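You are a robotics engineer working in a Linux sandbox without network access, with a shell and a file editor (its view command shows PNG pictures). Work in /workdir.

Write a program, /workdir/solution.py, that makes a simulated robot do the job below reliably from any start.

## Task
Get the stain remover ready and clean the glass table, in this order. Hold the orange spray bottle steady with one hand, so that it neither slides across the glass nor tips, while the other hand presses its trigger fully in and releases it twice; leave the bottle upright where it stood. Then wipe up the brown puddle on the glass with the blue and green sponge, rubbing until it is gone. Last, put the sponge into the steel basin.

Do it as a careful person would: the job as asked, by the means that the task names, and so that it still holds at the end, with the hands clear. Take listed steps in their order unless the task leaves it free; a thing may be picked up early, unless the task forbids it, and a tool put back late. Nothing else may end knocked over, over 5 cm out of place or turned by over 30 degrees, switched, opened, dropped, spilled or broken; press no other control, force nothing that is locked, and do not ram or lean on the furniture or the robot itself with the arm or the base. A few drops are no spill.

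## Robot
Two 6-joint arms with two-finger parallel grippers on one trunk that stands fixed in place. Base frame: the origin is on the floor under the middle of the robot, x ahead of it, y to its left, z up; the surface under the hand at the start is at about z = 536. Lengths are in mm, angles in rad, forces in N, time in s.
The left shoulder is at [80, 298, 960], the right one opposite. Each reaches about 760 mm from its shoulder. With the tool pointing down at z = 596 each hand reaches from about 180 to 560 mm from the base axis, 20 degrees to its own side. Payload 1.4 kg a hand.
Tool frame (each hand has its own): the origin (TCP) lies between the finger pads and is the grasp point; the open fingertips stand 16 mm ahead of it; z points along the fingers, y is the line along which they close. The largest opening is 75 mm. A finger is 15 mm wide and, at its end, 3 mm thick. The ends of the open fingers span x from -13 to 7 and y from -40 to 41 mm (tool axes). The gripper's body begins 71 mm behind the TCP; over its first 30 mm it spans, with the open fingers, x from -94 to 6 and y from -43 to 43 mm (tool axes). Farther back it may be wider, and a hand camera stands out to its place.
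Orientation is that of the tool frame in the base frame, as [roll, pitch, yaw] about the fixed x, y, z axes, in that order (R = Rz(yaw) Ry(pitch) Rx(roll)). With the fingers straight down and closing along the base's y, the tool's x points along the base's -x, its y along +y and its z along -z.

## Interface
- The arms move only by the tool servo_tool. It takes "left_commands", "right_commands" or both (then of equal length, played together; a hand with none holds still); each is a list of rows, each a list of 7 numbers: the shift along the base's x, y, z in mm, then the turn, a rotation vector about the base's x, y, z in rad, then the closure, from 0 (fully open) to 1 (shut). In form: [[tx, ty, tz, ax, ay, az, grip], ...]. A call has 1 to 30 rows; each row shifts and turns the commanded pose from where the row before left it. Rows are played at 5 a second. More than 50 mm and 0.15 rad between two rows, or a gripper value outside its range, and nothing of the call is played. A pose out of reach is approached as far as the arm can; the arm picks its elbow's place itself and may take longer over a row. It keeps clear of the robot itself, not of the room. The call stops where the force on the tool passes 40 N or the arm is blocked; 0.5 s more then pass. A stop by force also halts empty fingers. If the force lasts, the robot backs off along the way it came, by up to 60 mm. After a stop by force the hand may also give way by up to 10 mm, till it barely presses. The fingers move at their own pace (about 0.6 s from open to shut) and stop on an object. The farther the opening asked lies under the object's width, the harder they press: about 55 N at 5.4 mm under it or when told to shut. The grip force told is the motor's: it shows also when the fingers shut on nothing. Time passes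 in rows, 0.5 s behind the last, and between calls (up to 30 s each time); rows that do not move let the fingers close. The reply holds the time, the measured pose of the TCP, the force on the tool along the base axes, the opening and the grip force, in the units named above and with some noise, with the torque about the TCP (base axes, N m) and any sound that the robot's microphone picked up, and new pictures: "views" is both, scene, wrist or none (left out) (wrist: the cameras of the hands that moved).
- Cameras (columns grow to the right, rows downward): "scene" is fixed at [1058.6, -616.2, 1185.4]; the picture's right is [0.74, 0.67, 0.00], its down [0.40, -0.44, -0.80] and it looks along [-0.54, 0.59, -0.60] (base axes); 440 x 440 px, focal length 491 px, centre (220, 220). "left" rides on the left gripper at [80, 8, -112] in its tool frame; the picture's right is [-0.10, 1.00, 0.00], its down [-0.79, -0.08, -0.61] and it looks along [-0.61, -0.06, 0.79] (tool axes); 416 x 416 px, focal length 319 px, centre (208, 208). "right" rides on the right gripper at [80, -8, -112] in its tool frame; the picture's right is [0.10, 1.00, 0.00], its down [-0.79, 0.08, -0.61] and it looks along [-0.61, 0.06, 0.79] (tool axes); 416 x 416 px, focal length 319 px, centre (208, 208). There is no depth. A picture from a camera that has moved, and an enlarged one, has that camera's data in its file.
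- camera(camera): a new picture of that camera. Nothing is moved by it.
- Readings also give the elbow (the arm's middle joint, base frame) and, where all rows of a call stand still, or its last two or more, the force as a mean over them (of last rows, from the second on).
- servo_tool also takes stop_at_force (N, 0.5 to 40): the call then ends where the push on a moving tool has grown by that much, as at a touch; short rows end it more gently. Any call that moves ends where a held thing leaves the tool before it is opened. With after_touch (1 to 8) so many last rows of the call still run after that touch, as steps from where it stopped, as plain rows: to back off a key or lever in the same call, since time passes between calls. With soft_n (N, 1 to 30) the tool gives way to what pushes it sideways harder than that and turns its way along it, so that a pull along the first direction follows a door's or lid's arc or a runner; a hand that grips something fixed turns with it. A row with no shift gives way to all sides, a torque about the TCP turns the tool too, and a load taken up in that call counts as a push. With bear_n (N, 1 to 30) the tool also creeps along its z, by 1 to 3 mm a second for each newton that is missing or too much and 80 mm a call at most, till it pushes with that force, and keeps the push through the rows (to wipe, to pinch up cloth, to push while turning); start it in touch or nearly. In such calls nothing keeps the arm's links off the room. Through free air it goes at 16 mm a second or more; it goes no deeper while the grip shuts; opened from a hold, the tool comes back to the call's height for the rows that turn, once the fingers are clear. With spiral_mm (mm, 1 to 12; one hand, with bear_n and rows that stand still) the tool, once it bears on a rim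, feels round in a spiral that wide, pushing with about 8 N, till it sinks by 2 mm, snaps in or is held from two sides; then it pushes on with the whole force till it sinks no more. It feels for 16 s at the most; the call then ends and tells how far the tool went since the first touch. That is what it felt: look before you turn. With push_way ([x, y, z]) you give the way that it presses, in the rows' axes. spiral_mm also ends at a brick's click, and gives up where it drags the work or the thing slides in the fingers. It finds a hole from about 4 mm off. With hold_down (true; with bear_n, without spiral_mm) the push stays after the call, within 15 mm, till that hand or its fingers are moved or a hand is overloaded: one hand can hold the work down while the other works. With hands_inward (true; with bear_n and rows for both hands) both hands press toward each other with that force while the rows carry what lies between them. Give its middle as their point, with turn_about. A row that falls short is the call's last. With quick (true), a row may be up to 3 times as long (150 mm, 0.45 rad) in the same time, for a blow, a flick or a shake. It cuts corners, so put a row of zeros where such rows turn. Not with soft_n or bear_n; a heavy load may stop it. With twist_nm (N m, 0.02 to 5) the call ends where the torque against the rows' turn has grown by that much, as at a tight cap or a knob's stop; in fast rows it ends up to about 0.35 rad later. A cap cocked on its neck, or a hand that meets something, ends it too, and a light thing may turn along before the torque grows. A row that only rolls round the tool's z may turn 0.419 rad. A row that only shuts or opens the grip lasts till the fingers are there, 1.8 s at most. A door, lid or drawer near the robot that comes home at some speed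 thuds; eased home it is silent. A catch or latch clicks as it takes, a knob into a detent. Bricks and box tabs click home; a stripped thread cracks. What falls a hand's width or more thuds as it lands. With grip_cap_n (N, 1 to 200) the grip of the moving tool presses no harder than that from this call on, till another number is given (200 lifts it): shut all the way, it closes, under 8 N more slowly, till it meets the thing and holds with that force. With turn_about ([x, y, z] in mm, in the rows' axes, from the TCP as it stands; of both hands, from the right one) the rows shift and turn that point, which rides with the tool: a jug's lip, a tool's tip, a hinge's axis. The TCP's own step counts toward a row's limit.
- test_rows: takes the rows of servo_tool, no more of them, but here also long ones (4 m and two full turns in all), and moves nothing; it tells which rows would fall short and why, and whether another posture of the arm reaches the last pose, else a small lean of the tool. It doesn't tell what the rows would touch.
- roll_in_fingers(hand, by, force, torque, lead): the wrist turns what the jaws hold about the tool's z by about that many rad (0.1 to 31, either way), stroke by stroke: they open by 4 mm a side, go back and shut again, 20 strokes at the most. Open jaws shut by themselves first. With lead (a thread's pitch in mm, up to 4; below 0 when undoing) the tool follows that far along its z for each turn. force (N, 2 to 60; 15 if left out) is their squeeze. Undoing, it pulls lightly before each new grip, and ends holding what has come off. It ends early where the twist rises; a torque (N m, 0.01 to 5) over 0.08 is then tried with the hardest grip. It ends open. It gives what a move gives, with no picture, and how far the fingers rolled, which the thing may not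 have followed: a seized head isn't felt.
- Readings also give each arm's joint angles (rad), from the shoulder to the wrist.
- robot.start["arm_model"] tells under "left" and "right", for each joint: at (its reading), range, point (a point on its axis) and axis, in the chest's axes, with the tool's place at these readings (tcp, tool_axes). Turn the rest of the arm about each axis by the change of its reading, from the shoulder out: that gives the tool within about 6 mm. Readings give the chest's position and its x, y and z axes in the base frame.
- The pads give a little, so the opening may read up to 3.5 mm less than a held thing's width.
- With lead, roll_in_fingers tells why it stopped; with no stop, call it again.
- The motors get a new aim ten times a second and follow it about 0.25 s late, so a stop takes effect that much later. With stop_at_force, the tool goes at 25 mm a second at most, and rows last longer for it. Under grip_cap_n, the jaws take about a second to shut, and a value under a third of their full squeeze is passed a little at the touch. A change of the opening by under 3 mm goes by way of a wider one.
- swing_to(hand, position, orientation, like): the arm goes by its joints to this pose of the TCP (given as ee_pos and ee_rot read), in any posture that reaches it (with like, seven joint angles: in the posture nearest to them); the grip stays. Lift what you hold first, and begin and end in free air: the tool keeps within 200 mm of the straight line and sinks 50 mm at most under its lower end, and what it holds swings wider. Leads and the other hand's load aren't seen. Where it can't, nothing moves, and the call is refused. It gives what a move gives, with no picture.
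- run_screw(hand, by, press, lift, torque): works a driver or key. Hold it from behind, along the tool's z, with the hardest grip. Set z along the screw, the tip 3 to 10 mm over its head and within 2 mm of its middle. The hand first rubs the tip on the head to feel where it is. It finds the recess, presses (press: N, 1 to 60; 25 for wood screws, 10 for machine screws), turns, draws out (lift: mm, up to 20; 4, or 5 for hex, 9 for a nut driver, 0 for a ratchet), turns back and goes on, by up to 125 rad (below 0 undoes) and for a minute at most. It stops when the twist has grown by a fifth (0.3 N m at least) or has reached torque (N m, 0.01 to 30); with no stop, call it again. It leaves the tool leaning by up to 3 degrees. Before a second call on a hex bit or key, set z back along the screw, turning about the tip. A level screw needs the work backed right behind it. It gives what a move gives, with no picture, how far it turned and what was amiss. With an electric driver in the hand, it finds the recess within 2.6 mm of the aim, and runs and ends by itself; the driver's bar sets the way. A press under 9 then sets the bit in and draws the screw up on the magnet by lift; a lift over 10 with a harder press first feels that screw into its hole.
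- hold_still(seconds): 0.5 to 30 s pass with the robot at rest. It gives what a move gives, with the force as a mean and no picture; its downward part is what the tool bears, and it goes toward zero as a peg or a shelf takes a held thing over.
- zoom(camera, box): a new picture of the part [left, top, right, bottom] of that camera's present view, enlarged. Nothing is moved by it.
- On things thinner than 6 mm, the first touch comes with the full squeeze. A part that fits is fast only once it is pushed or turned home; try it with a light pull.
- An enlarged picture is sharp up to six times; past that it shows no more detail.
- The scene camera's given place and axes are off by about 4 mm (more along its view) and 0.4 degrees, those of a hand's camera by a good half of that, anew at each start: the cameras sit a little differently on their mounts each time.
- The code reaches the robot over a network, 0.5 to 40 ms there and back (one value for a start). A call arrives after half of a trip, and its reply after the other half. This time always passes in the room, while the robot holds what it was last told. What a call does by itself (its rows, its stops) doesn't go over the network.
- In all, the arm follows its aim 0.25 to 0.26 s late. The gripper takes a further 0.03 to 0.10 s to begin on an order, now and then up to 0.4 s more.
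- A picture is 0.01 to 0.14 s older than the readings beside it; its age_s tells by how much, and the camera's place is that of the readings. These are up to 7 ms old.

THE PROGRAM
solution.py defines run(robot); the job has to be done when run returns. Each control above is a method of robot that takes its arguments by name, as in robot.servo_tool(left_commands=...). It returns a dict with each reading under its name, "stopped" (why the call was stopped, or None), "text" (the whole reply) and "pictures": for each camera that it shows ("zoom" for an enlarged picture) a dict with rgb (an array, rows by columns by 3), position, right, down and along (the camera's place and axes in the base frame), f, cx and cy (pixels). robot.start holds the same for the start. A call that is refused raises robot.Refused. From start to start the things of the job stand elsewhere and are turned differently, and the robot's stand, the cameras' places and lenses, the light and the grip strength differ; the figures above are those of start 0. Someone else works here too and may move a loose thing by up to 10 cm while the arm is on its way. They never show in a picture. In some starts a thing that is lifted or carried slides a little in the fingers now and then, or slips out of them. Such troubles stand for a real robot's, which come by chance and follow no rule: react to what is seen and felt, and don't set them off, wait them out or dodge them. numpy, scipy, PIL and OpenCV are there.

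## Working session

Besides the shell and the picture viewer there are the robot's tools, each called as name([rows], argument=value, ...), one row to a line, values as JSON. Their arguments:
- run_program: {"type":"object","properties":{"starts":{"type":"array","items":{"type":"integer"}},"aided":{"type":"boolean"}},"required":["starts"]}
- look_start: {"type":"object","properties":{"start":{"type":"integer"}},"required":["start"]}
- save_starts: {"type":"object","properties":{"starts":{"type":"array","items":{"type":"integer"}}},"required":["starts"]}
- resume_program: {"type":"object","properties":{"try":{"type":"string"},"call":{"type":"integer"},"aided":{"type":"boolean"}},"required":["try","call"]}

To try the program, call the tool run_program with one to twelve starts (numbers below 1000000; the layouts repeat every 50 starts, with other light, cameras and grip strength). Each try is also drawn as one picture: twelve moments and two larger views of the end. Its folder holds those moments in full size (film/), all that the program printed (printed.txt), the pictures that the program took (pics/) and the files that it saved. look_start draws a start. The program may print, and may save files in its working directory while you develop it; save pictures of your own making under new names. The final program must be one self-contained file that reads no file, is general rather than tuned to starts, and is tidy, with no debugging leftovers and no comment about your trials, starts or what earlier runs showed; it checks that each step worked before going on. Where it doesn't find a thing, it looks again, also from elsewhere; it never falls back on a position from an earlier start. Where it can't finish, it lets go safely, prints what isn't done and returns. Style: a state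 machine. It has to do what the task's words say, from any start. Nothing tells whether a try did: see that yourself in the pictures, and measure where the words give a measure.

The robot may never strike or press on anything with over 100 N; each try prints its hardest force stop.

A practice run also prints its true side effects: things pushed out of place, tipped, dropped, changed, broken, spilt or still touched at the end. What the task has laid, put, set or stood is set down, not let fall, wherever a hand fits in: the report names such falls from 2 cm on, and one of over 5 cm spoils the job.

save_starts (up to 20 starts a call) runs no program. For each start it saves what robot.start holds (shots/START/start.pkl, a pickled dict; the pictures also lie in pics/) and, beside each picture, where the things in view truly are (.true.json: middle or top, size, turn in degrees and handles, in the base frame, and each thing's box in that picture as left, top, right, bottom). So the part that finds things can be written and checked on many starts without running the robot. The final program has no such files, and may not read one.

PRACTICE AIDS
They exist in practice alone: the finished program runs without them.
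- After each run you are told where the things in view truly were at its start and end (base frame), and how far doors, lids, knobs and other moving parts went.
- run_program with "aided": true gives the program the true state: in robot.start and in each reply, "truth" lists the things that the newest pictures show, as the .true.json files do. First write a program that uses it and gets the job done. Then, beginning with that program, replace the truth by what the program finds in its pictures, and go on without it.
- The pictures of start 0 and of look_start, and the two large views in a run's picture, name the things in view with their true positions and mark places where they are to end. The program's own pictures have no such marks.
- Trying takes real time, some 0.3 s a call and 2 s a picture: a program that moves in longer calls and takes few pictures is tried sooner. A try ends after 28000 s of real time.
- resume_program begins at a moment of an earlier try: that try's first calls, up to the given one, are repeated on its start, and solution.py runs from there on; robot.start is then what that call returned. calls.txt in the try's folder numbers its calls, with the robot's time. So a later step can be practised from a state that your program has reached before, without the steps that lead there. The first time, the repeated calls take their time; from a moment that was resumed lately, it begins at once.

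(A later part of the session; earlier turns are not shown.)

```bash
cd /workdir; cat src/50_motion.py src/60_grasps.py
```

```text
# --------------------------------------------------------------------------- moving

class Setback(Exception):
    """A step did not work out; it may be tried again."""


@dataclass
class Load:
    """What a hand holds, and the tool's pose in that thing's frame."""

    shape: Shape
    grasp: np.ndarray

    @property
    def balls(self):
        return placed(np.linalg.inv(self.grasp), self.shape.balls)


class Hand:
    """Drives one arm and its camera.

    The joints stick, so each is aimed past its goal by its slack. The tool lies off its reading by `twist` and
    `shift`, which the camera measures; all poses given to a hand or told by it have that error taken out.
    """

    SLACK = np.array([4.5, 13.5, 7.0, 6.0, 5.0, 5.0]) / 1000

    def __init__(self, rig, name):
        self.rig, self.name = rig, name
        self.arm = Arm(rig.robot.start, name)
        self.command, self.closure, self.bias = self.reported, 0.0, np.zeros(6)
        self.twist, self.shift = np.eye(3), np.zeros(3)
        self.load = None
        self.camera = Camera(rig.robot.start["pictures"][name])
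        self.mount = np.linalg.inv(self.reported) @ self.camera.place
        self.mount_errors = [(np.zeros(3), 0.01)]

    @property
    def reported(self):
        reading = self.rig.reading
        return pose(Rotation.from_euler("xyz", reading[self.name + "_ee_rot"]).as_matrix(),
                    reading[self.name + "_ee_pos"])

    @property
    def tool(self):
        return pose(self.twist @ self.reported[:3, :3], self.reported[:3, 3] + self.shift)

    @property
    def q(self):
        return np.array(self.rig.reading[self.name + "_joint angles"])[JOINTS]

    @property
    def opening(self):
        return self.rig.reading[self.name + "_opening"]

    @property
    def squeeze(self):
        return self.rig.reading[self.name + "_grip_force"]

    @property
    def cargo(self):
        return None if self.load is None else self.load.balls

    def balls(self):
        return self.arm.balls(self.q, self.opening, self.cargo) + [*self.shift, 0]

    def play(self, aims, closures, **options):
        """Commands these tool poses, as the robot reads them, one a row."""
        rows = []
        for aim, closure in zip(aims, closures):
            shift, rotation = aim[:3, 3] - self.command[:3, 3], turn_between(self.command, aim)
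            count = int(max(np.linalg.norm(shift) / 48, np.linalg.norm(rotation) / 0.145)) + 1
            rows += [np.round([*shift / count, *rotation / count, closure], 6).tolist()] * count
            self.command, self.closure = aim, closure
        for first in range(0, len(rows), 30):
            reply = self.rig.call("servo_tool", **{self.name + "_commands": rows[first:first + 30]}, **options)
            if reply["stopped"]:
                self.command, self.bias = self.reported, np.zeros(6)
                raise Setback(f"the {self.name} arm {reply['stopped']}")

    def follow(self, path, closures=None, touching=False, **options):
        """Takes the arm through these joint angles, one set a row; in free air it learns how each joint sags."""
        aim, last, way = self.arm.solve(self.command)[0], self.q, np.zeros(6)
        aims = []
        for q in path:
            moves = np.abs(q - last) > 0.0012
            way = np.where(moves, np.sign(q - last), way)
            last = np.where(moves, q, last)
            aim = np.clip(np.where(moves, q + self.bias + way * self.SLACK, aim), self.arm.low, self.arm.high)
            aims.append(self.arm.tool(aim))
        self.play(aims, closures or [self.closure] * len(aims), **options)
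        if not touching:
            lag = aim - self.q - way * self.SLACK
            self.bias = np.clip(np.where(way != 0, 0.3 * self.bias + 0.7 * lag, self.bias), -0.03, 0.03)

    def joints_for(self, tool):
        q = self.arm.nearest(pose(self.twist.T @ tool[:3, :3], tool[:3, 3] - self.shift))
        if q is None:
            raise Setback(f"the {self.name} arm does not reach there")
        return q

    def glide(self, goal, step=10.0, tolerance=None, touching=False):
        """Moves in a straight line and, with a tolerance (mm), corrects till it is there."""
        begin = self.tool
        count = int(max(distance(begin, goal) / step, angle(begin, goal) / 0.1)) + 1
        path = [self.joints_for(between(begin, goal, k / count)) for k in range(1, count + 1)]
        self.follow(path, touching=touching)
        for _ in range(4 if tolerance else 0):
            aim = self.arm.tool(path[-1])
            if distance(self.reported, aim) < tolerance and angle(self.reported, aim) < 0.015 * tolerance:
                break
            self.follow(path[-1:])

    def withdraw(self, offset):
        """Moves straight by the offset, or by as much of it as the arm reaches."""
        for share in (1.0, 0.7, 0.4):
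            if self.arm.nearest(shifted(self.reported, share * offset)) is not None:
                self.glide(shifted(self.tool, share * offset))
                return

    def route(self, goal, obstacles):
        return plan_route(self.arm, self.q, self.joints_for(goal), obstacles - [*self.shift, 0],
                          self.opening, self.cargo)

    def travel(self, goal, obstacles):
        """Moves to the goal on a route that keeps clear of the obstacles and the other arm."""
        path = self.route(goal, np.vstack([obstacles, self.rig.other(self).balls()]))
        if path is None:
            raise Setback(f"the {self.name} arm has no free route")
        self.follow(path[1:-3:2] + path[-3:])

    def rest(self):
        """Aims each joint where it is, so that its friction holds it either way."""
        self.play([self.arm.tool(self.q + self.bias)], [self.closure])

    def set_jaws(self, opening, force=None):
        options, rows = ({}, 3) if force is None else ({"grip_cap_n": force}, 7)
        self.play([self.command] * rows, [closure_for(opening)] * rows, **options)

    def check_mount(self, picture):
        """Notes how far the open fingers show from where the camera's stated place puts them."""
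        view, tool = View(picture), self.reported
        view.seen[int(view.project(apply(tool, (7, 0, -22)))[1]):] = 0
        spread = np.array([3, 3, 3, 0.001, 0.001, 0.001])
        place, found = fit_shape(fingers_shape(self.opening), view, tool, spread, (10, 6, 4, 3))
        self.mount_errors.append((apply(np.linalg.inv(tool), place[:3, 3]), found ** 4))

    def eye_at(self, tool):
        errors, weights = zip(*self.mount_errors)
        return tool @ shifted(self.mount, -np.average(errors, 0, weights))

    def look(self):
        picture = self.rig.picture("camera", camera=self.name)
        if self.opening > OPEN - 3 and len(self.mount_errors) < 6:
            self.check_mount(picture)
        view = View(picture)
        view.place = self.eye_at(self.tool)
        view.hide(self.tool, hand_solids(self.opening), 0.02)
        view.hide_balls(self.rig.other(self).balls())
        if self.load:
            view.hide(self.tool @ np.linalg.inv(self.load.grasp), self.load.shape.solids, 0.04)
        return view

    def correct(self, seen, place):
        """Takes the hand to lie so that a thing which shows at `seen` is at `place`."""
        tool = place @ np.linalg.inv(seen) @ self.tool
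        self.twist, self.shift = tool[:3, :3] @ self.reported[:3, :3].T, tool[:3, 3] - self.reported[:3, 3]

    def forget_error(self):
        self.twist, self.shift = np.eye(3), np.zeros(3)

    def level_on(self, seen):
        """Corrects the hand's lean and height by a thing that stands on the table, and gives the thing's place."""
        place = levelled(seen, self.tool[:3, 3])
        self.correct(seen, place)
        return place


def closure_for(opening):
    return float(np.clip(1 - opening / OPEN, 0, 1))


class Rig:
    """The robot with its newest readings."""

    def __init__(self, robot):
        self.robot = robot
        self.reading = dict(robot.start)
        self.camera = Camera(robot.start["pictures"]["scene"])
        self.left, self.right = Hand(self, "left"), Hand(self, "right")
        self.hands = (self.left, self.right)

    def other(self, hand):
        return self.right if hand is self.left else self.left

    def call(self, control, **arguments):
        try:
            reply = getattr(self.robot, control)(**arguments)
        except self.robot.Refused as refusal:
            raise Setback(f"{control} was refused: {refusal}") from refusal
        self.reading.update(reply)
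        return reply

    def picture(self, control, **arguments):
        return next(iter(self.call(control, **arguments)["pictures"].values()))

    def look(self, around=None, radius=0.0):
        """The scene camera's view, or its part within the radius of a point, without what the arms hide."""
        if around is None:
            view = View(self.picture("camera", camera="scene"))
        else:
            half = np.clip(radius * self.camera.focal / self.camera.depth(around), 30, self.camera.size.min() / 2)
            middle = np.clip(self.camera.project(around), half, self.camera.size - half)
            view = View(self.picture("zoom", camera="scene", box=[*(middle - half).tolist(), *(middle + half).tolist()]))
        for hand in self.hands:
            view.hide_balls(hand.balls() + [0, 0, 0, 6])
        return view


# --------------------------------------------------------------------------- grasps on the bottle

HEAD_WIDTH = 24.0
TRIGGER_PIVOT, TRIGGER_TURN = np.array([34.5, 0, 203]), np.radians(20)
TRIGGER_FACE = np.array([(12.1 - drop / 6.5, y, -28.5 - drop) for drop in (0, 6.5, 13, 19.5) for y in (-6, 0, 6)])
HOLD_STANDOFF, PINCH_STANDOFF = 50.0, 45.0


@dataclass
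class Grasp:
    """A tool pose in a thing's own frame, and how good it is (higher is better)."""

    tool: np.ndarray
    merit: float


@dataclass
class Pinch(Grasp):
    """A grasp round trigger and neck: its way toward the trigger, and its widths before and after the press."""

    across: np.ndarray
    released: float
    pressed: float


def head_holds():
    """Holds across the spray head, from above, from behind or from the front."""
    for degrees, flip, ahead in itertools.product(range(-90, 91, 10), (1, -1), (-17, -6, 5, 17, 30)):
        if flip * degrees <= 10:
            pitch = np.radians(degrees)
            z = np.sin(pitch) * X - np.cos(pitch) * UP
            x = flip * (np.cos(pitch) * X + np.sin(pitch) * UP)
            spot = np.array([ahead, 0, 209 + ahead / 8]) - 5 * z
            yield Grasp(pose(tool_axes(z, x), spot), -abs(flip * degrees + 15) / 50 - abs(ahead + degrees / 10) / 15)


def pad_margin(points):
    """How far these points (tool frame) lie inside the outline of a finger's face."""
    x, z = points[..., 0], points[..., 2]
    return np.minimum(np.minimum(16 - z, 7 - x), (x + 5 + 0.83 * (16 - z)) / 1.3)


def finger_rims():
    """Points (tool frame) along the edges of the finger on the +y side, when it is shut."""
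    return np.array([(x, np.interp(z, (-40, -20, 16), thickness), z) for z in range(16, -40, -5)
                     for x in (7, -5 - 0.83 * (16 - z)) for thickness in ((3, 2, 0), (17, 8, 3))])


def seat_pinch(axes, across, walls):
    """Where fingers with these axes cover trigger and neck and have the most room to head and shoulder."""
    spots = np.array([height * UP - depth * axes[:, 2] for height in range(141, 169, 3) for depth in range(-2, 15, 2)])
    back = -across * (1, 1, 0) / np.hypot(*across[:2])
    neck = np.array([back * (16.4 if z > 161 else 13.5) + z * UP for z in range(142, 180, 4)])

    def touch(points, way):
        margins = pad_margin((points - spots[:, None]) @ axes)
        covered = margins >= np.minimum(-3, margins.max(1, keepdims=True))
        return margins.max(1), np.where(covered, (points - spots[:, None]) @ way, -np.inf).max(1)

    def room(middles, openings):
        rims = [(finger_rims() * (1, s, 1) + s * openings[:, None, None] / 2 * Y) @ axes.T for s in (-1, 1)]
        points = np.concatenate(rims, 1) + (spots + middles[:, None] * across)[:, None]
        return np.min([(points @ wall[:, :3].T + wall[:, 3]).max(2).min(1) for wall in walls], 0)

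    on_neck, rear = touch(neck, -across)
    on_trigger, front = touch(TRIGGER_PIVOT + TRIGGER_FACE, across)
    on_pressed, pressed = touch(TRIGGER_PIVOT + TRIGGER_FACE @ turn(TRIGGER_TURN * Y).T, across)
    merits = np.min([on_neck - 1, on_trigger, on_pressed, room((front - rear) / 2, front + rear),
                     room((front - rear) / 2, np.full(len(spots), OPEN)), room((pressed - rear) / 2, pressed + rear)], 0)
    k = merits.argmax()
    return Pinch(pose(axes, spots[k] + (front[k] - rear[k]) / 2 * across), min(merits[k], 7.5),
                 across, front[k] + rear[k], pressed[k] + rear[k])


@functools.cache
def trigger_pinches():
    """Pinches from either side, with one finger before the trigger and one behind the neck."""
    body, nozzle, head, tail = (BOTTLE.solids[k] for k in (0, 4, -2, -1))
    walls = [np.unique(ConvexHull(solid).equations.round(2), axis=0)
             for solid in (body[body[:, 2] > 100], nozzle, head, tail)]
    pinches, mirror = [], np.diag([1, -1, 1])
    for camera, slope, swing, roll in itertools.product((1, -1), range(-8, 41, 8), range(-20, 37, 7), (-10, 0, 10)):
        turned = Rotation.from_euler("yxz", [-roll, slope, -swing], degrees=True).as_matrix()
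        pinch = seat_pinch(turned @ tool_axes(-Y, camera * UP), turned @ X, walls)
        if pinch.merit > 1.5:
            pinch.merit -= abs(roll) / 10 + max(0, abs(swing) - 15) / 6 + abs(slope) / 30
            twin = pose(mirror @ pinch.tool[:3, :3] @ mirror, mirror @ pinch.tool[:3, 3])
            pinches += [pinch, replace(pinch, tool=twin, across=mirror @ pinch.across)]
    return pinches


def reachable(hand, grasps, place, standoff, opening, obstacles):
    """The grasps that this hand can approach and take, best first, each with its score and balls."""
    result = []
    for grasp in grasps:
        tool = place @ grasp.tool
        q, room = hand.arm.solve(tool)
        room = min(room, hand.arm.solve(backed(tool, standoff))[1] + 0.02)
        if room > 0.04:
            balls = hand.arm.balls(q, opening)
            if clearances(balls, obstacles).min() > 15:
                crossing = max(0.0, q[0] - 0.8)
                result.append((grasp.merit + 15 * min(room, 0.2) - 8 * crossing, grasp, balls))
    return sorted(result, key=lambda option: -option[0])


def plan_pumping(rig, bottle, obstacles):
    """Ways to share the work, best first: (holding hand, hold, pressing hand, pinch)."""
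    plans = []
    holds, pinches = list(head_holds()), trigger_pinches()
    for holder in rig.hands:
        presser = rig.other(holder)
        hold_options = reachable(holder, holds, bottle, HOLD_STANDOFF, HEAD_WIDTH, obstacles)
        pinch_options = reachable(presser, pinches, bottle, PINCH_STANDOFF, OPEN, obstacles)
        for (a, hold, first), (b, pinch, second) in itertools.product(hold_options, pinch_options):
            room = gaps(first, second).min()
            if room > 7:
                plans.append((a + b + 0.2 * min(room, 22), holder, hold, presser, pinch))
    return [plan[1:] for plan in sorted(plans, key=lambda plan: -plan[0])]
```

```bash
cd /workdir; cat dev/exp_pump.py; echo ------; cat dev/exp_wipe.py; echo -----; cat dev/tfind.py; echo ----; cat dev/cover.py dev/u.py dev/pics.py; echo ---; cat dev/t.py; cat shots/3/pics/000_scene.true.json | head -c 3000; ls shots/3/pics
```

```text
import pickle
np.set_printoptions(suppress=True,precision=1,linewidth=200)
def true_bottle(r):
    T=r.get('truth') or []
    b=[t for t in T if t['name']=='small spray bottle']
    if not b: return None
    b=b[0];B=standing(*b['centre'][:2],np.radians(b['yaw']+180));return shifted(B,-8.3*B[:3,0])
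def tr(r):
    return [(t['centre'],t.get('yaw'),t.get('tilt'),t.get('now')) for t in r.get('truth',[]) if 'bottle' in t['name']]
def run(robot):
    rig=Rig(robot);B=true_bottle(robot.start);log=[]
    ba=[t for t in robot.start['truth'] if t['name']=='steel basin'][0]['centre']
    obs=np.array([(ba[0]+90*np.cos(a),ba[1]+90*np.sin(a),578,42) for a in np.linspace(0,6.28,16)])
    holder,hold,presser,pinch=plan_pumping(rig,B,obs)[0]
    print(holder.name,hold.tool[:3,2].round(2).tolist(),hold.tool[:3,0].round(2).tolist(),'pinch',pinch.merit,pinch.tool[:3,2].round(2).tolist(),pinch.tool[:3,0].round(2).tolist())
    allobs=np.vstack([obs,placed(B,BOTTLE.balls)])
    D=np.diag([-1.,1,-1])
    def see(h,G,first=False):
        v=h.look()
        if first: G=slide_onto(BOTTLE,v,G,70)
        P,f=fit_shape(BOTTLE,v,G,np.array([15,15,15,.07,.07,.07])) if first else fit_shape(BOTTLE,v,G,np.array([3,3,3,.02,.02,.02]),(12,8,5,4,3,3))
        Bt=true_bottle(rig.reading)
        if Bt is None: Bt=B
        Tt=Bt@np.linalg.inv(P)@h.tool
        print(' see',h.name,round(f,2),'true-read pos',(Tt-h.tool)[:3,3],'rot',np.degrees(turn_between(h.tool,Tt)),tr(rig.reading))
        log.append((h.name,rig.reading['pictures'][h.name],h.tool,h.opening,P,h.q,Tt))
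        return P
    def approach(h,g,steps):
        P=see(h,B,True)
        for d in steps:
            goal=backed(P@g.tool,d);h.glide(goal,8,1.0);e=(h.tool-goal)[:3,3]
            P=see(h,P)
            print('  at',d,'miss',e,'rel',(np.linalg.inv(P)@h.tool-backed(g.tool,d))[:3,3],np.degrees(turn_between(backed(g.tool,d),np.linalg.inv(P)@h.tool)))
        return P
    try:
        presser.travel(pose(D,(330,330*presser.arm.side,900)),allobs)
        holder.travel(backed(B@hold.tool,HOLD_STANDOFF+10),allobs)
        P=approach(holder,hold,(40,0,0))
        holder.rest();holder.set_jaws(0,25);print('held',holder.opening,holder.squeeze);see(holder,P)
        presser.travel(backed(B@pinch.tool,PINCH_STANDOFF+10),allobs)
        P=approach(presser,pinch,(40,22,0,0))
        T0=P@pinch.tool;c=P[:3,:3]@pinch.across
        def log2(tag):
            rig.call('camera',camera='scene');print(tag,presser.opening,presser.squeeze,'across',round((presser.tool-T0)[:3,3]@c,1),'holder',holder.tool[:3,3],tr(rig.reading),rig.reading.get('sound'))
        presser.set_jaws(66);log2('near')
        for k in range(2):
            os=(62,58,54,50,46,42,30)
            try: presser.follow([presser.joints_for(shifted(T0,-c*np.clip(60-o,0,14)/2)) for o in os],[closure_for(o) for o in os],grip_cap_n=45)
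            except Setback as e: print(e)
            print(rig.reading['text'][:200])
            log2('pressed');presser.set_jaws(0,45);log2('held');see(presser,P)
            os=(46,50,54,58,62,66,66)
            try: presser.follow([presser.joints_for(shifted(T0,-c*np.clip(60-o,0,14)/2)) for o in os],[closure_for(o) for o in os],grip_cap_n=45)
            except Setback as e: print(e)
            log2('released')
        presser.set_jaws(75);presser.glide(backed(T0,50))
        holder.set_jaws(75);holder.glide(backed(holder.tool,50))
    finally:
        pickle.dump(log,open('out.pkl','wb'))
------
import pickle
np.set_printoptions(suppress=True,precision=1,linewidth=200)
def sp(r):
    return [t['centre'] for t in r.get('truth',[]) if t['name']=='sponge']
def run(robot):
    rig=Rig(robot);T={t['name']:t for t in robot.start['truth']};h=rig.left
    b=T['small spray bottle'];B=standing(*b['centre'][:2],np.radians(b['yaw']+180));B=shifted(B,-8.3*B[:3,0])
    k=np.array(T['sponge']['corners']);e=max((k[1]-k[0],k[2]-k[1]),key=lambda e:np.linalg.norm(e[:2]));S=standing(*T['sponge']['centre'][:2],np.arctan2(e[1],e[0]))
    if S[0,0]<0: S=S@pose(turn(np.pi*UP))
    obs=placed(B,BOTTLE.balls);D=np.diag([-1.,1,-1]);G=pose(D,(-4,0,21));OP,AX,F={530:(45,0,3),423:(36,0,3),414:(45,1,3),369:(36,1,3)}[int(T['sponge']['centre'][0])];print(OP,AX,F)
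    v=View(robot.start['pictures']['scene']);g=level_grid(TABLE_Z,2.);br=v.sample(v.tints['brown'],v.project(g))>.5
    br&=np.linalg.norm(g[...,:2]-(385,145),axis=2)<75;c=g[br].mean(0);print('puddle',c,br.sum()*4)
    rig.right.travel(pose(D,(330,-330,900)),obs)
    h.travel(backed(S@G,80),obs)
    P=S
    for d,first in((35,1),(0,0),(0,0)):
        v=h.look()
        if first: P,f=fit_shape(SPONGE,v,slide_onto(SPONGE,v,P,70),np.array([15,15,15,.07,.07,.1]))
        else: P,f=fit_shape(SPONGE,v,P,np.array([3,3,3,.02,.02,.02]),(12,8,5,4,3,3))
        print('see',round(f,2),(P-S)[:3,3],np.degrees(turn_between(S,P)))
        h.glide(backed(P@G,d),8,1.5)
    h.rest();h.set_jaws(OP);print('held',h.opening,h.squeeze);h.look();print(sp(rig.reading))
    W=pose(P[:3,:3]@np.linalg.inv(S[:3,:3]))@standing(0,0,np.radians(-20));W[:3,3]=c+(P-S)[:3,3]
    h.glide(shifted(h.tool,45*UP));h.look();print('lifted',h.opening,h.squeeze,sp(rig.reading))
    y=W[:3,AX]
    h.glide(shifted(W@G,45*UP-45*y),15);h.look()
    h.glide(shifted(W@G,-45*y),8);print('W',(W@G)[:3,3])
    def zoom():
        v=View(robot.start['pictures']['scene']);u=v.project(c);r=130*v.focal/v.depth(c)
        rig.call('zoom',camera='scene',box=[*map(float,u-r),*map(float,u+r)]);print(sp(rig.reading))
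    def rub(rows):
        r=rig.call('servo_tool',left_commands=[[*map(float,x),0,0,0,h.closure] for x in rows],bear_n=F,push_way=[0,0,-1])
        print(h.tool[:3,3],np.degrees(turn_between(W@G,h.tool)),r['left_contact_force'],h.opening,h.squeeze,r['stopped'],end=' ')
    rub([0*UP]*8);print()
    rub([y*15]*7);zoom()
    rub([-y*15]*8);zoom();h.look()
    for k in range(2): rub(([y*20]*6+[-y*20]*6)*2);zoom()
    rig.call('servo_tool',left_commands=[[0,0,20,0,0,0,h.closure]]*4);h.look();print(h.tool[:3,3],h.command[:3,3],sp(rig.reading))
    rig.call('servo_tool',left_commands=[[0,30,0,0,0,0,h.closure]]*6);zoom();rig.call('hold_still',seconds=20);zoom()
-----
from lib import *
from u import *
import pickle,json,time
np.set_printoptions(suppress=True,precision=0,linewidth=200)
class Rb: pass
def fakezoom(p,pt,half):
    v=View(p);c=v.project(pt);r=half*v.focal/v.depth(pt);k=220/r
    M=np.array([[k,0,220-k*(c[0]-.5)-.5],[0,k,220-k*(c[1]-.5)-.5]]);q=dict(p);q['rgb']=cv2.warpAffine(p['rgb'],M,(440,440),flags=cv2.INTER_CUBIC)
    q['f']=p['f']*k;q['cx']=220+k*(p['cx']-c[0]);q['cy']=220+k*(p['cy']-c[1]);return q
for i in range(30):
    s=pickle.load(open(f'../shots/{i}/start.pkl','rb'));p=s['pictures']['scene'];rb=Rb();rb.start=s;rig=Rig(rb)
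    T={t['name']:t for t in json.load(open(f'/workdir/shots/{i}/pics/000_scene.true.json'))['things']}
    v=View(p)
    for h in rig.hands: v.hide_balls(h.balls())
    t=time.time();c,sc=find_rim(v);row=f"{i:2d} basin {c[:2]-T['steel basin']['centre'][:2]} {sc:.2f} "
    b=T['small spray bottle'];B=standing(*b['centre'][:2],np.radians(b['yaw']+180));B=shifted(B,-8.3*B[:3,0])
    k=np.array(T['sponge']['corners']);e=max((k[1]-k[0],k[2]-k[1]),key=lambda e:np.linalg.norm(e[:2]));S=standing(*T['sponge']['centre'][:2],np.arctan2(e[1],e[0]))
    for sh,G,half in((BOTTLE,B,170),(SPONGE,S,110)):
        row+=' |'
        for spot in likely_spots(sh,v):
            z=View(fakezoom(p,spot+sh.middle,half))
            for h in rig.hands: z.hide_balls(h.balls())
            P,f=fit_on_table(sh,z,spot);d=(heading(P)-heading(G)+sh.period/2)%sh.period-sh.period/2
            row+=f" {(P-G)[:3,3]} {np.degrees(d):.0f}d {f:.2f};"
    print(row,round(time.time()-t,1))
----
from lib import *
import pickle,json,time
class Rb: pass
rb=Rb();rb.start=pickle.load(open('/workdir/shots/0/start.pkl','rb'));rig=Rig(rb)
t0=time.time();n=0;bad=0
for i in range(30):
    T={t['name']:t for t in json.load(open(f'/workdir/shots/{i}/pics/000_scene.true.json'))['things']};c=T['small spray bottle']['centre'];ba=T['steel basin']['centre']
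    obs=np.array([(ba[0]+90*np.cos(a),ba[1]+90*np.sin(a),578,42) for a in np.linspace(0,6.28,16)])
    row=''
    for yaw in [T['small spray bottle']['yaw']+180]+list(range(0,360,30)):
        B=standing(c[0],c[1],np.radians(yaw));B=shifted(B,-8.3*B[:3,0]);p=plan_pumping(rig,B,obs);n+=1
        if p: row+=' %s%s%2d'%(p[0][0].name[0],'U' if p[0][3].tool[2,0]>0 else 'd',p[0][3].merit)
        else: row+=' ----';bad+=1
    print('%2d'%i,c[:2],row)
print(bad,n,(time.time()-t0)/n)
import numpy as np,pickle,cv2
from PIL import Image
from scipy.spatial.transform import Rotation as Rot
def proj(p,X):
    d=np.asarray(X,float)-p['position']; z=d@p['along']
    return np.stack([p['cx']+p['f']*(d@p['right'])/z,p['cy']+p['f']*(d@p['down'])/z],-1)
def mont(ims,cols,size=None,path='/workdir/a.png'):
    ims=[np.asarray(i) for i in ims]
    if size: ims=[cv2.resize(i,(size,size),interpolation=cv2.INTER_AREA) for i in ims]
    h=max(i.shape[0] for i in ims);w=max(i.shape[1] for i in ims)
    rows=(len(ims)+cols-1)//cols
    M=np.zeros((rows*h,cols*w,3),np.uint8)
    for k,i in enumerate(ims): M[k//cols*h:k//cols*h+i.shape[0],k%cols*w:k%cols*w+i.shape[1]]=i
    Image.fromarray(M).save(path)
def gam(im,g=0.5): return (255*(im/255.)**g).astype(np.uint8)
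import sys,glob;sys.path.insert(0,'/workdir/dev')
from u import *
fs=sorted(glob.glob(sys.argv[1]+'/pics/*.png'))
sel=sys.argv[2] if len(sys.argv)>2 else ':'
if ':' in sel: fs=eval('fs['+sel+']')
else: fs=[f for k in sel.split(',') for f in fs if f.split('/')[-1].startswith(k.zfill(3))]
ims=[]
for f in fs:
    im=cv2.resize(gam(np.array(Image.open(f).convert('RGB')),.75),(int(sys.argv[3]) if len(sys.argv)>3 else 320,)*2,interpolation=cv2.INTER_AREA);cv2.putText(im,f.split('/')[-1][:-4],(3,14),0,.5,(255,255,0),1);ims.append(im)
mont(ims,min(len(ims),1600//ims[0].shape[0]))
---
import pickle,numpy as np
np.set_printoptions(suppress=True,precision=0,linewidth=200)
A=np.array([[*s['left_ee_pos'],*s['right_ee_pos']] for s in (pickle.load(open(f'../shots/{i}/start.pkl','rb')) for i in range(30))]);print(A.min(0),A.max(0))
from PIL import Image
import cv2,glob
for s in(19,23,15):
    f=sorted(glob.glob(f'../runs/016_start{s}/pics/*zoom.png'))[-1];a=cv2.GaussianBlur(np.array(Image.open(f).convert('RGB')).astype(np.float32),(0,0),2);t=np.log((a[...,0]+8)/(a[...,2]+8));t-=np.median(t)
    n,L,S,C=cv2.connectedComponentsWithStats((t>.12).astype(np.uint8));print(s,[(int(S[k,4]),round(float(t[L==k].max()),2),round(float(np.median(t[L==k])),2)) for k in range(1,n) if S[k,4]>5])
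{"time_s": 0.0, "things": [{"name": "small spray bottle", "centre": [479.0, -30.0, 648.0], "size": [99.0, 52.0, 225.0], "yaw": 169.0, "tilt": 0, "foot_top_z": [536.0, 761.0], "box": [210, 189, 256, 289]}, {"name": "small spray bottle trigger", "centre": [509.0, -36.0, 716.0], "handles": [[516.0, -37.0, 711.0]], "moves": "turns", "axis": [0.19, 0.98, 0.0], "pivot": [505.0, -35.0, 739.0], "now": -0.0, "shut_open": [0.0, 20.0], "box": [216, 209, 225, 230]}, {"name": "sponge", "centre": [553.0, 191.0, 552.0], "corners": [[559.0, 244.0, 539.0], [506.0, 217.0, 539.0], [547.0, 137.0, 553.0], [600.0, 165.0, 539.0]], "top_z": 568.0, "box": [261, 330, 320, 381]}, {"name": "steel basin", "centre": [530.0, -336.0, 575.0], "size": [248.0, 242.0, 78.0], "yaw": -67.0, "tilt": 0, "foot_top_z": [536.0, 614.0], "box": [80, 184, 181, 252]}]}000_left.json
000_left.png
000_left.true.json
000_right.json
000_right.png
000_right.true.json
000_scene.json
000_scene.png
000_scene.true.json
```

View /workdir/start0/pics/000_scene.png

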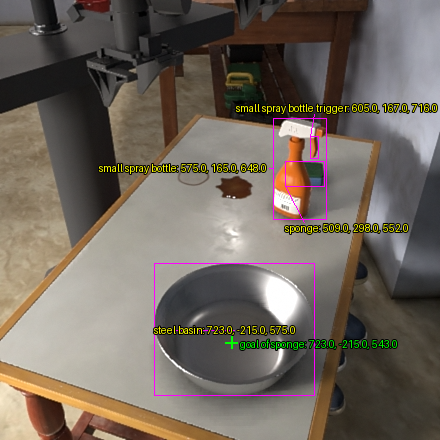

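```bash
cd /workdir; cat runs/016_start13/printed.txt | head -80; ls runs/016_start13 runs/016_start13/pics; cat runs/016_start13/calls.txt | head -40
```

```text
45 0 3
puddle [393.7  99.8 536. ] 3772
see 1.0 [ 1.2 -3.9 11.8] [-4.2 -0.4  0.2]
see 1.0 [-1.4 -3.  10. ] [-4.1 -0.4  0.1]
see 0.88 [-1.4 -5.1  7.6] [-3.6 -0.1  0.1]
Traceback (most recent call last):
  File "solution.py", line 889, in run
    h.rest();h.set_jaws(OP);print('held',h.opening,h.squeeze);h.look();print(sp(rig.reading))
             ~~~~~~~~~~^^^^
  File "solution.py", line 701, in set_jaws
    raise Setback(f"the {self.name} hand was stopped: {stopped}")
<run_path>.Setback: the left hand was stopped: stopped in row 2 (left hand): the held thing left the tool; the commanded pose is now the measured one
runs/016_start13:
calls.txt
film
film.png
pics
printed.txt
solution.py

runs/016_start13/pics:
000_left.json
000_left.png
000_right.json
000_right.png
000_scene.json
000_scene.png
004_left.json
004_left.png
008_left.json
008_left.png
010_left.json
010_left.png
1 2.5 s servo_tool
2 5.9 s servo_tool
3 5.9 s camera
4 7.6 s servo_tool
5 8.3 s servo_tool
6 9.0 s servo_tool
7 9.1 s camera
8 10.7 s servo_tool
9 10.7 s camera
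10 11.5 s servo_tool
11 12.3 s servo_tool
12 13.6 s servo_tool
```

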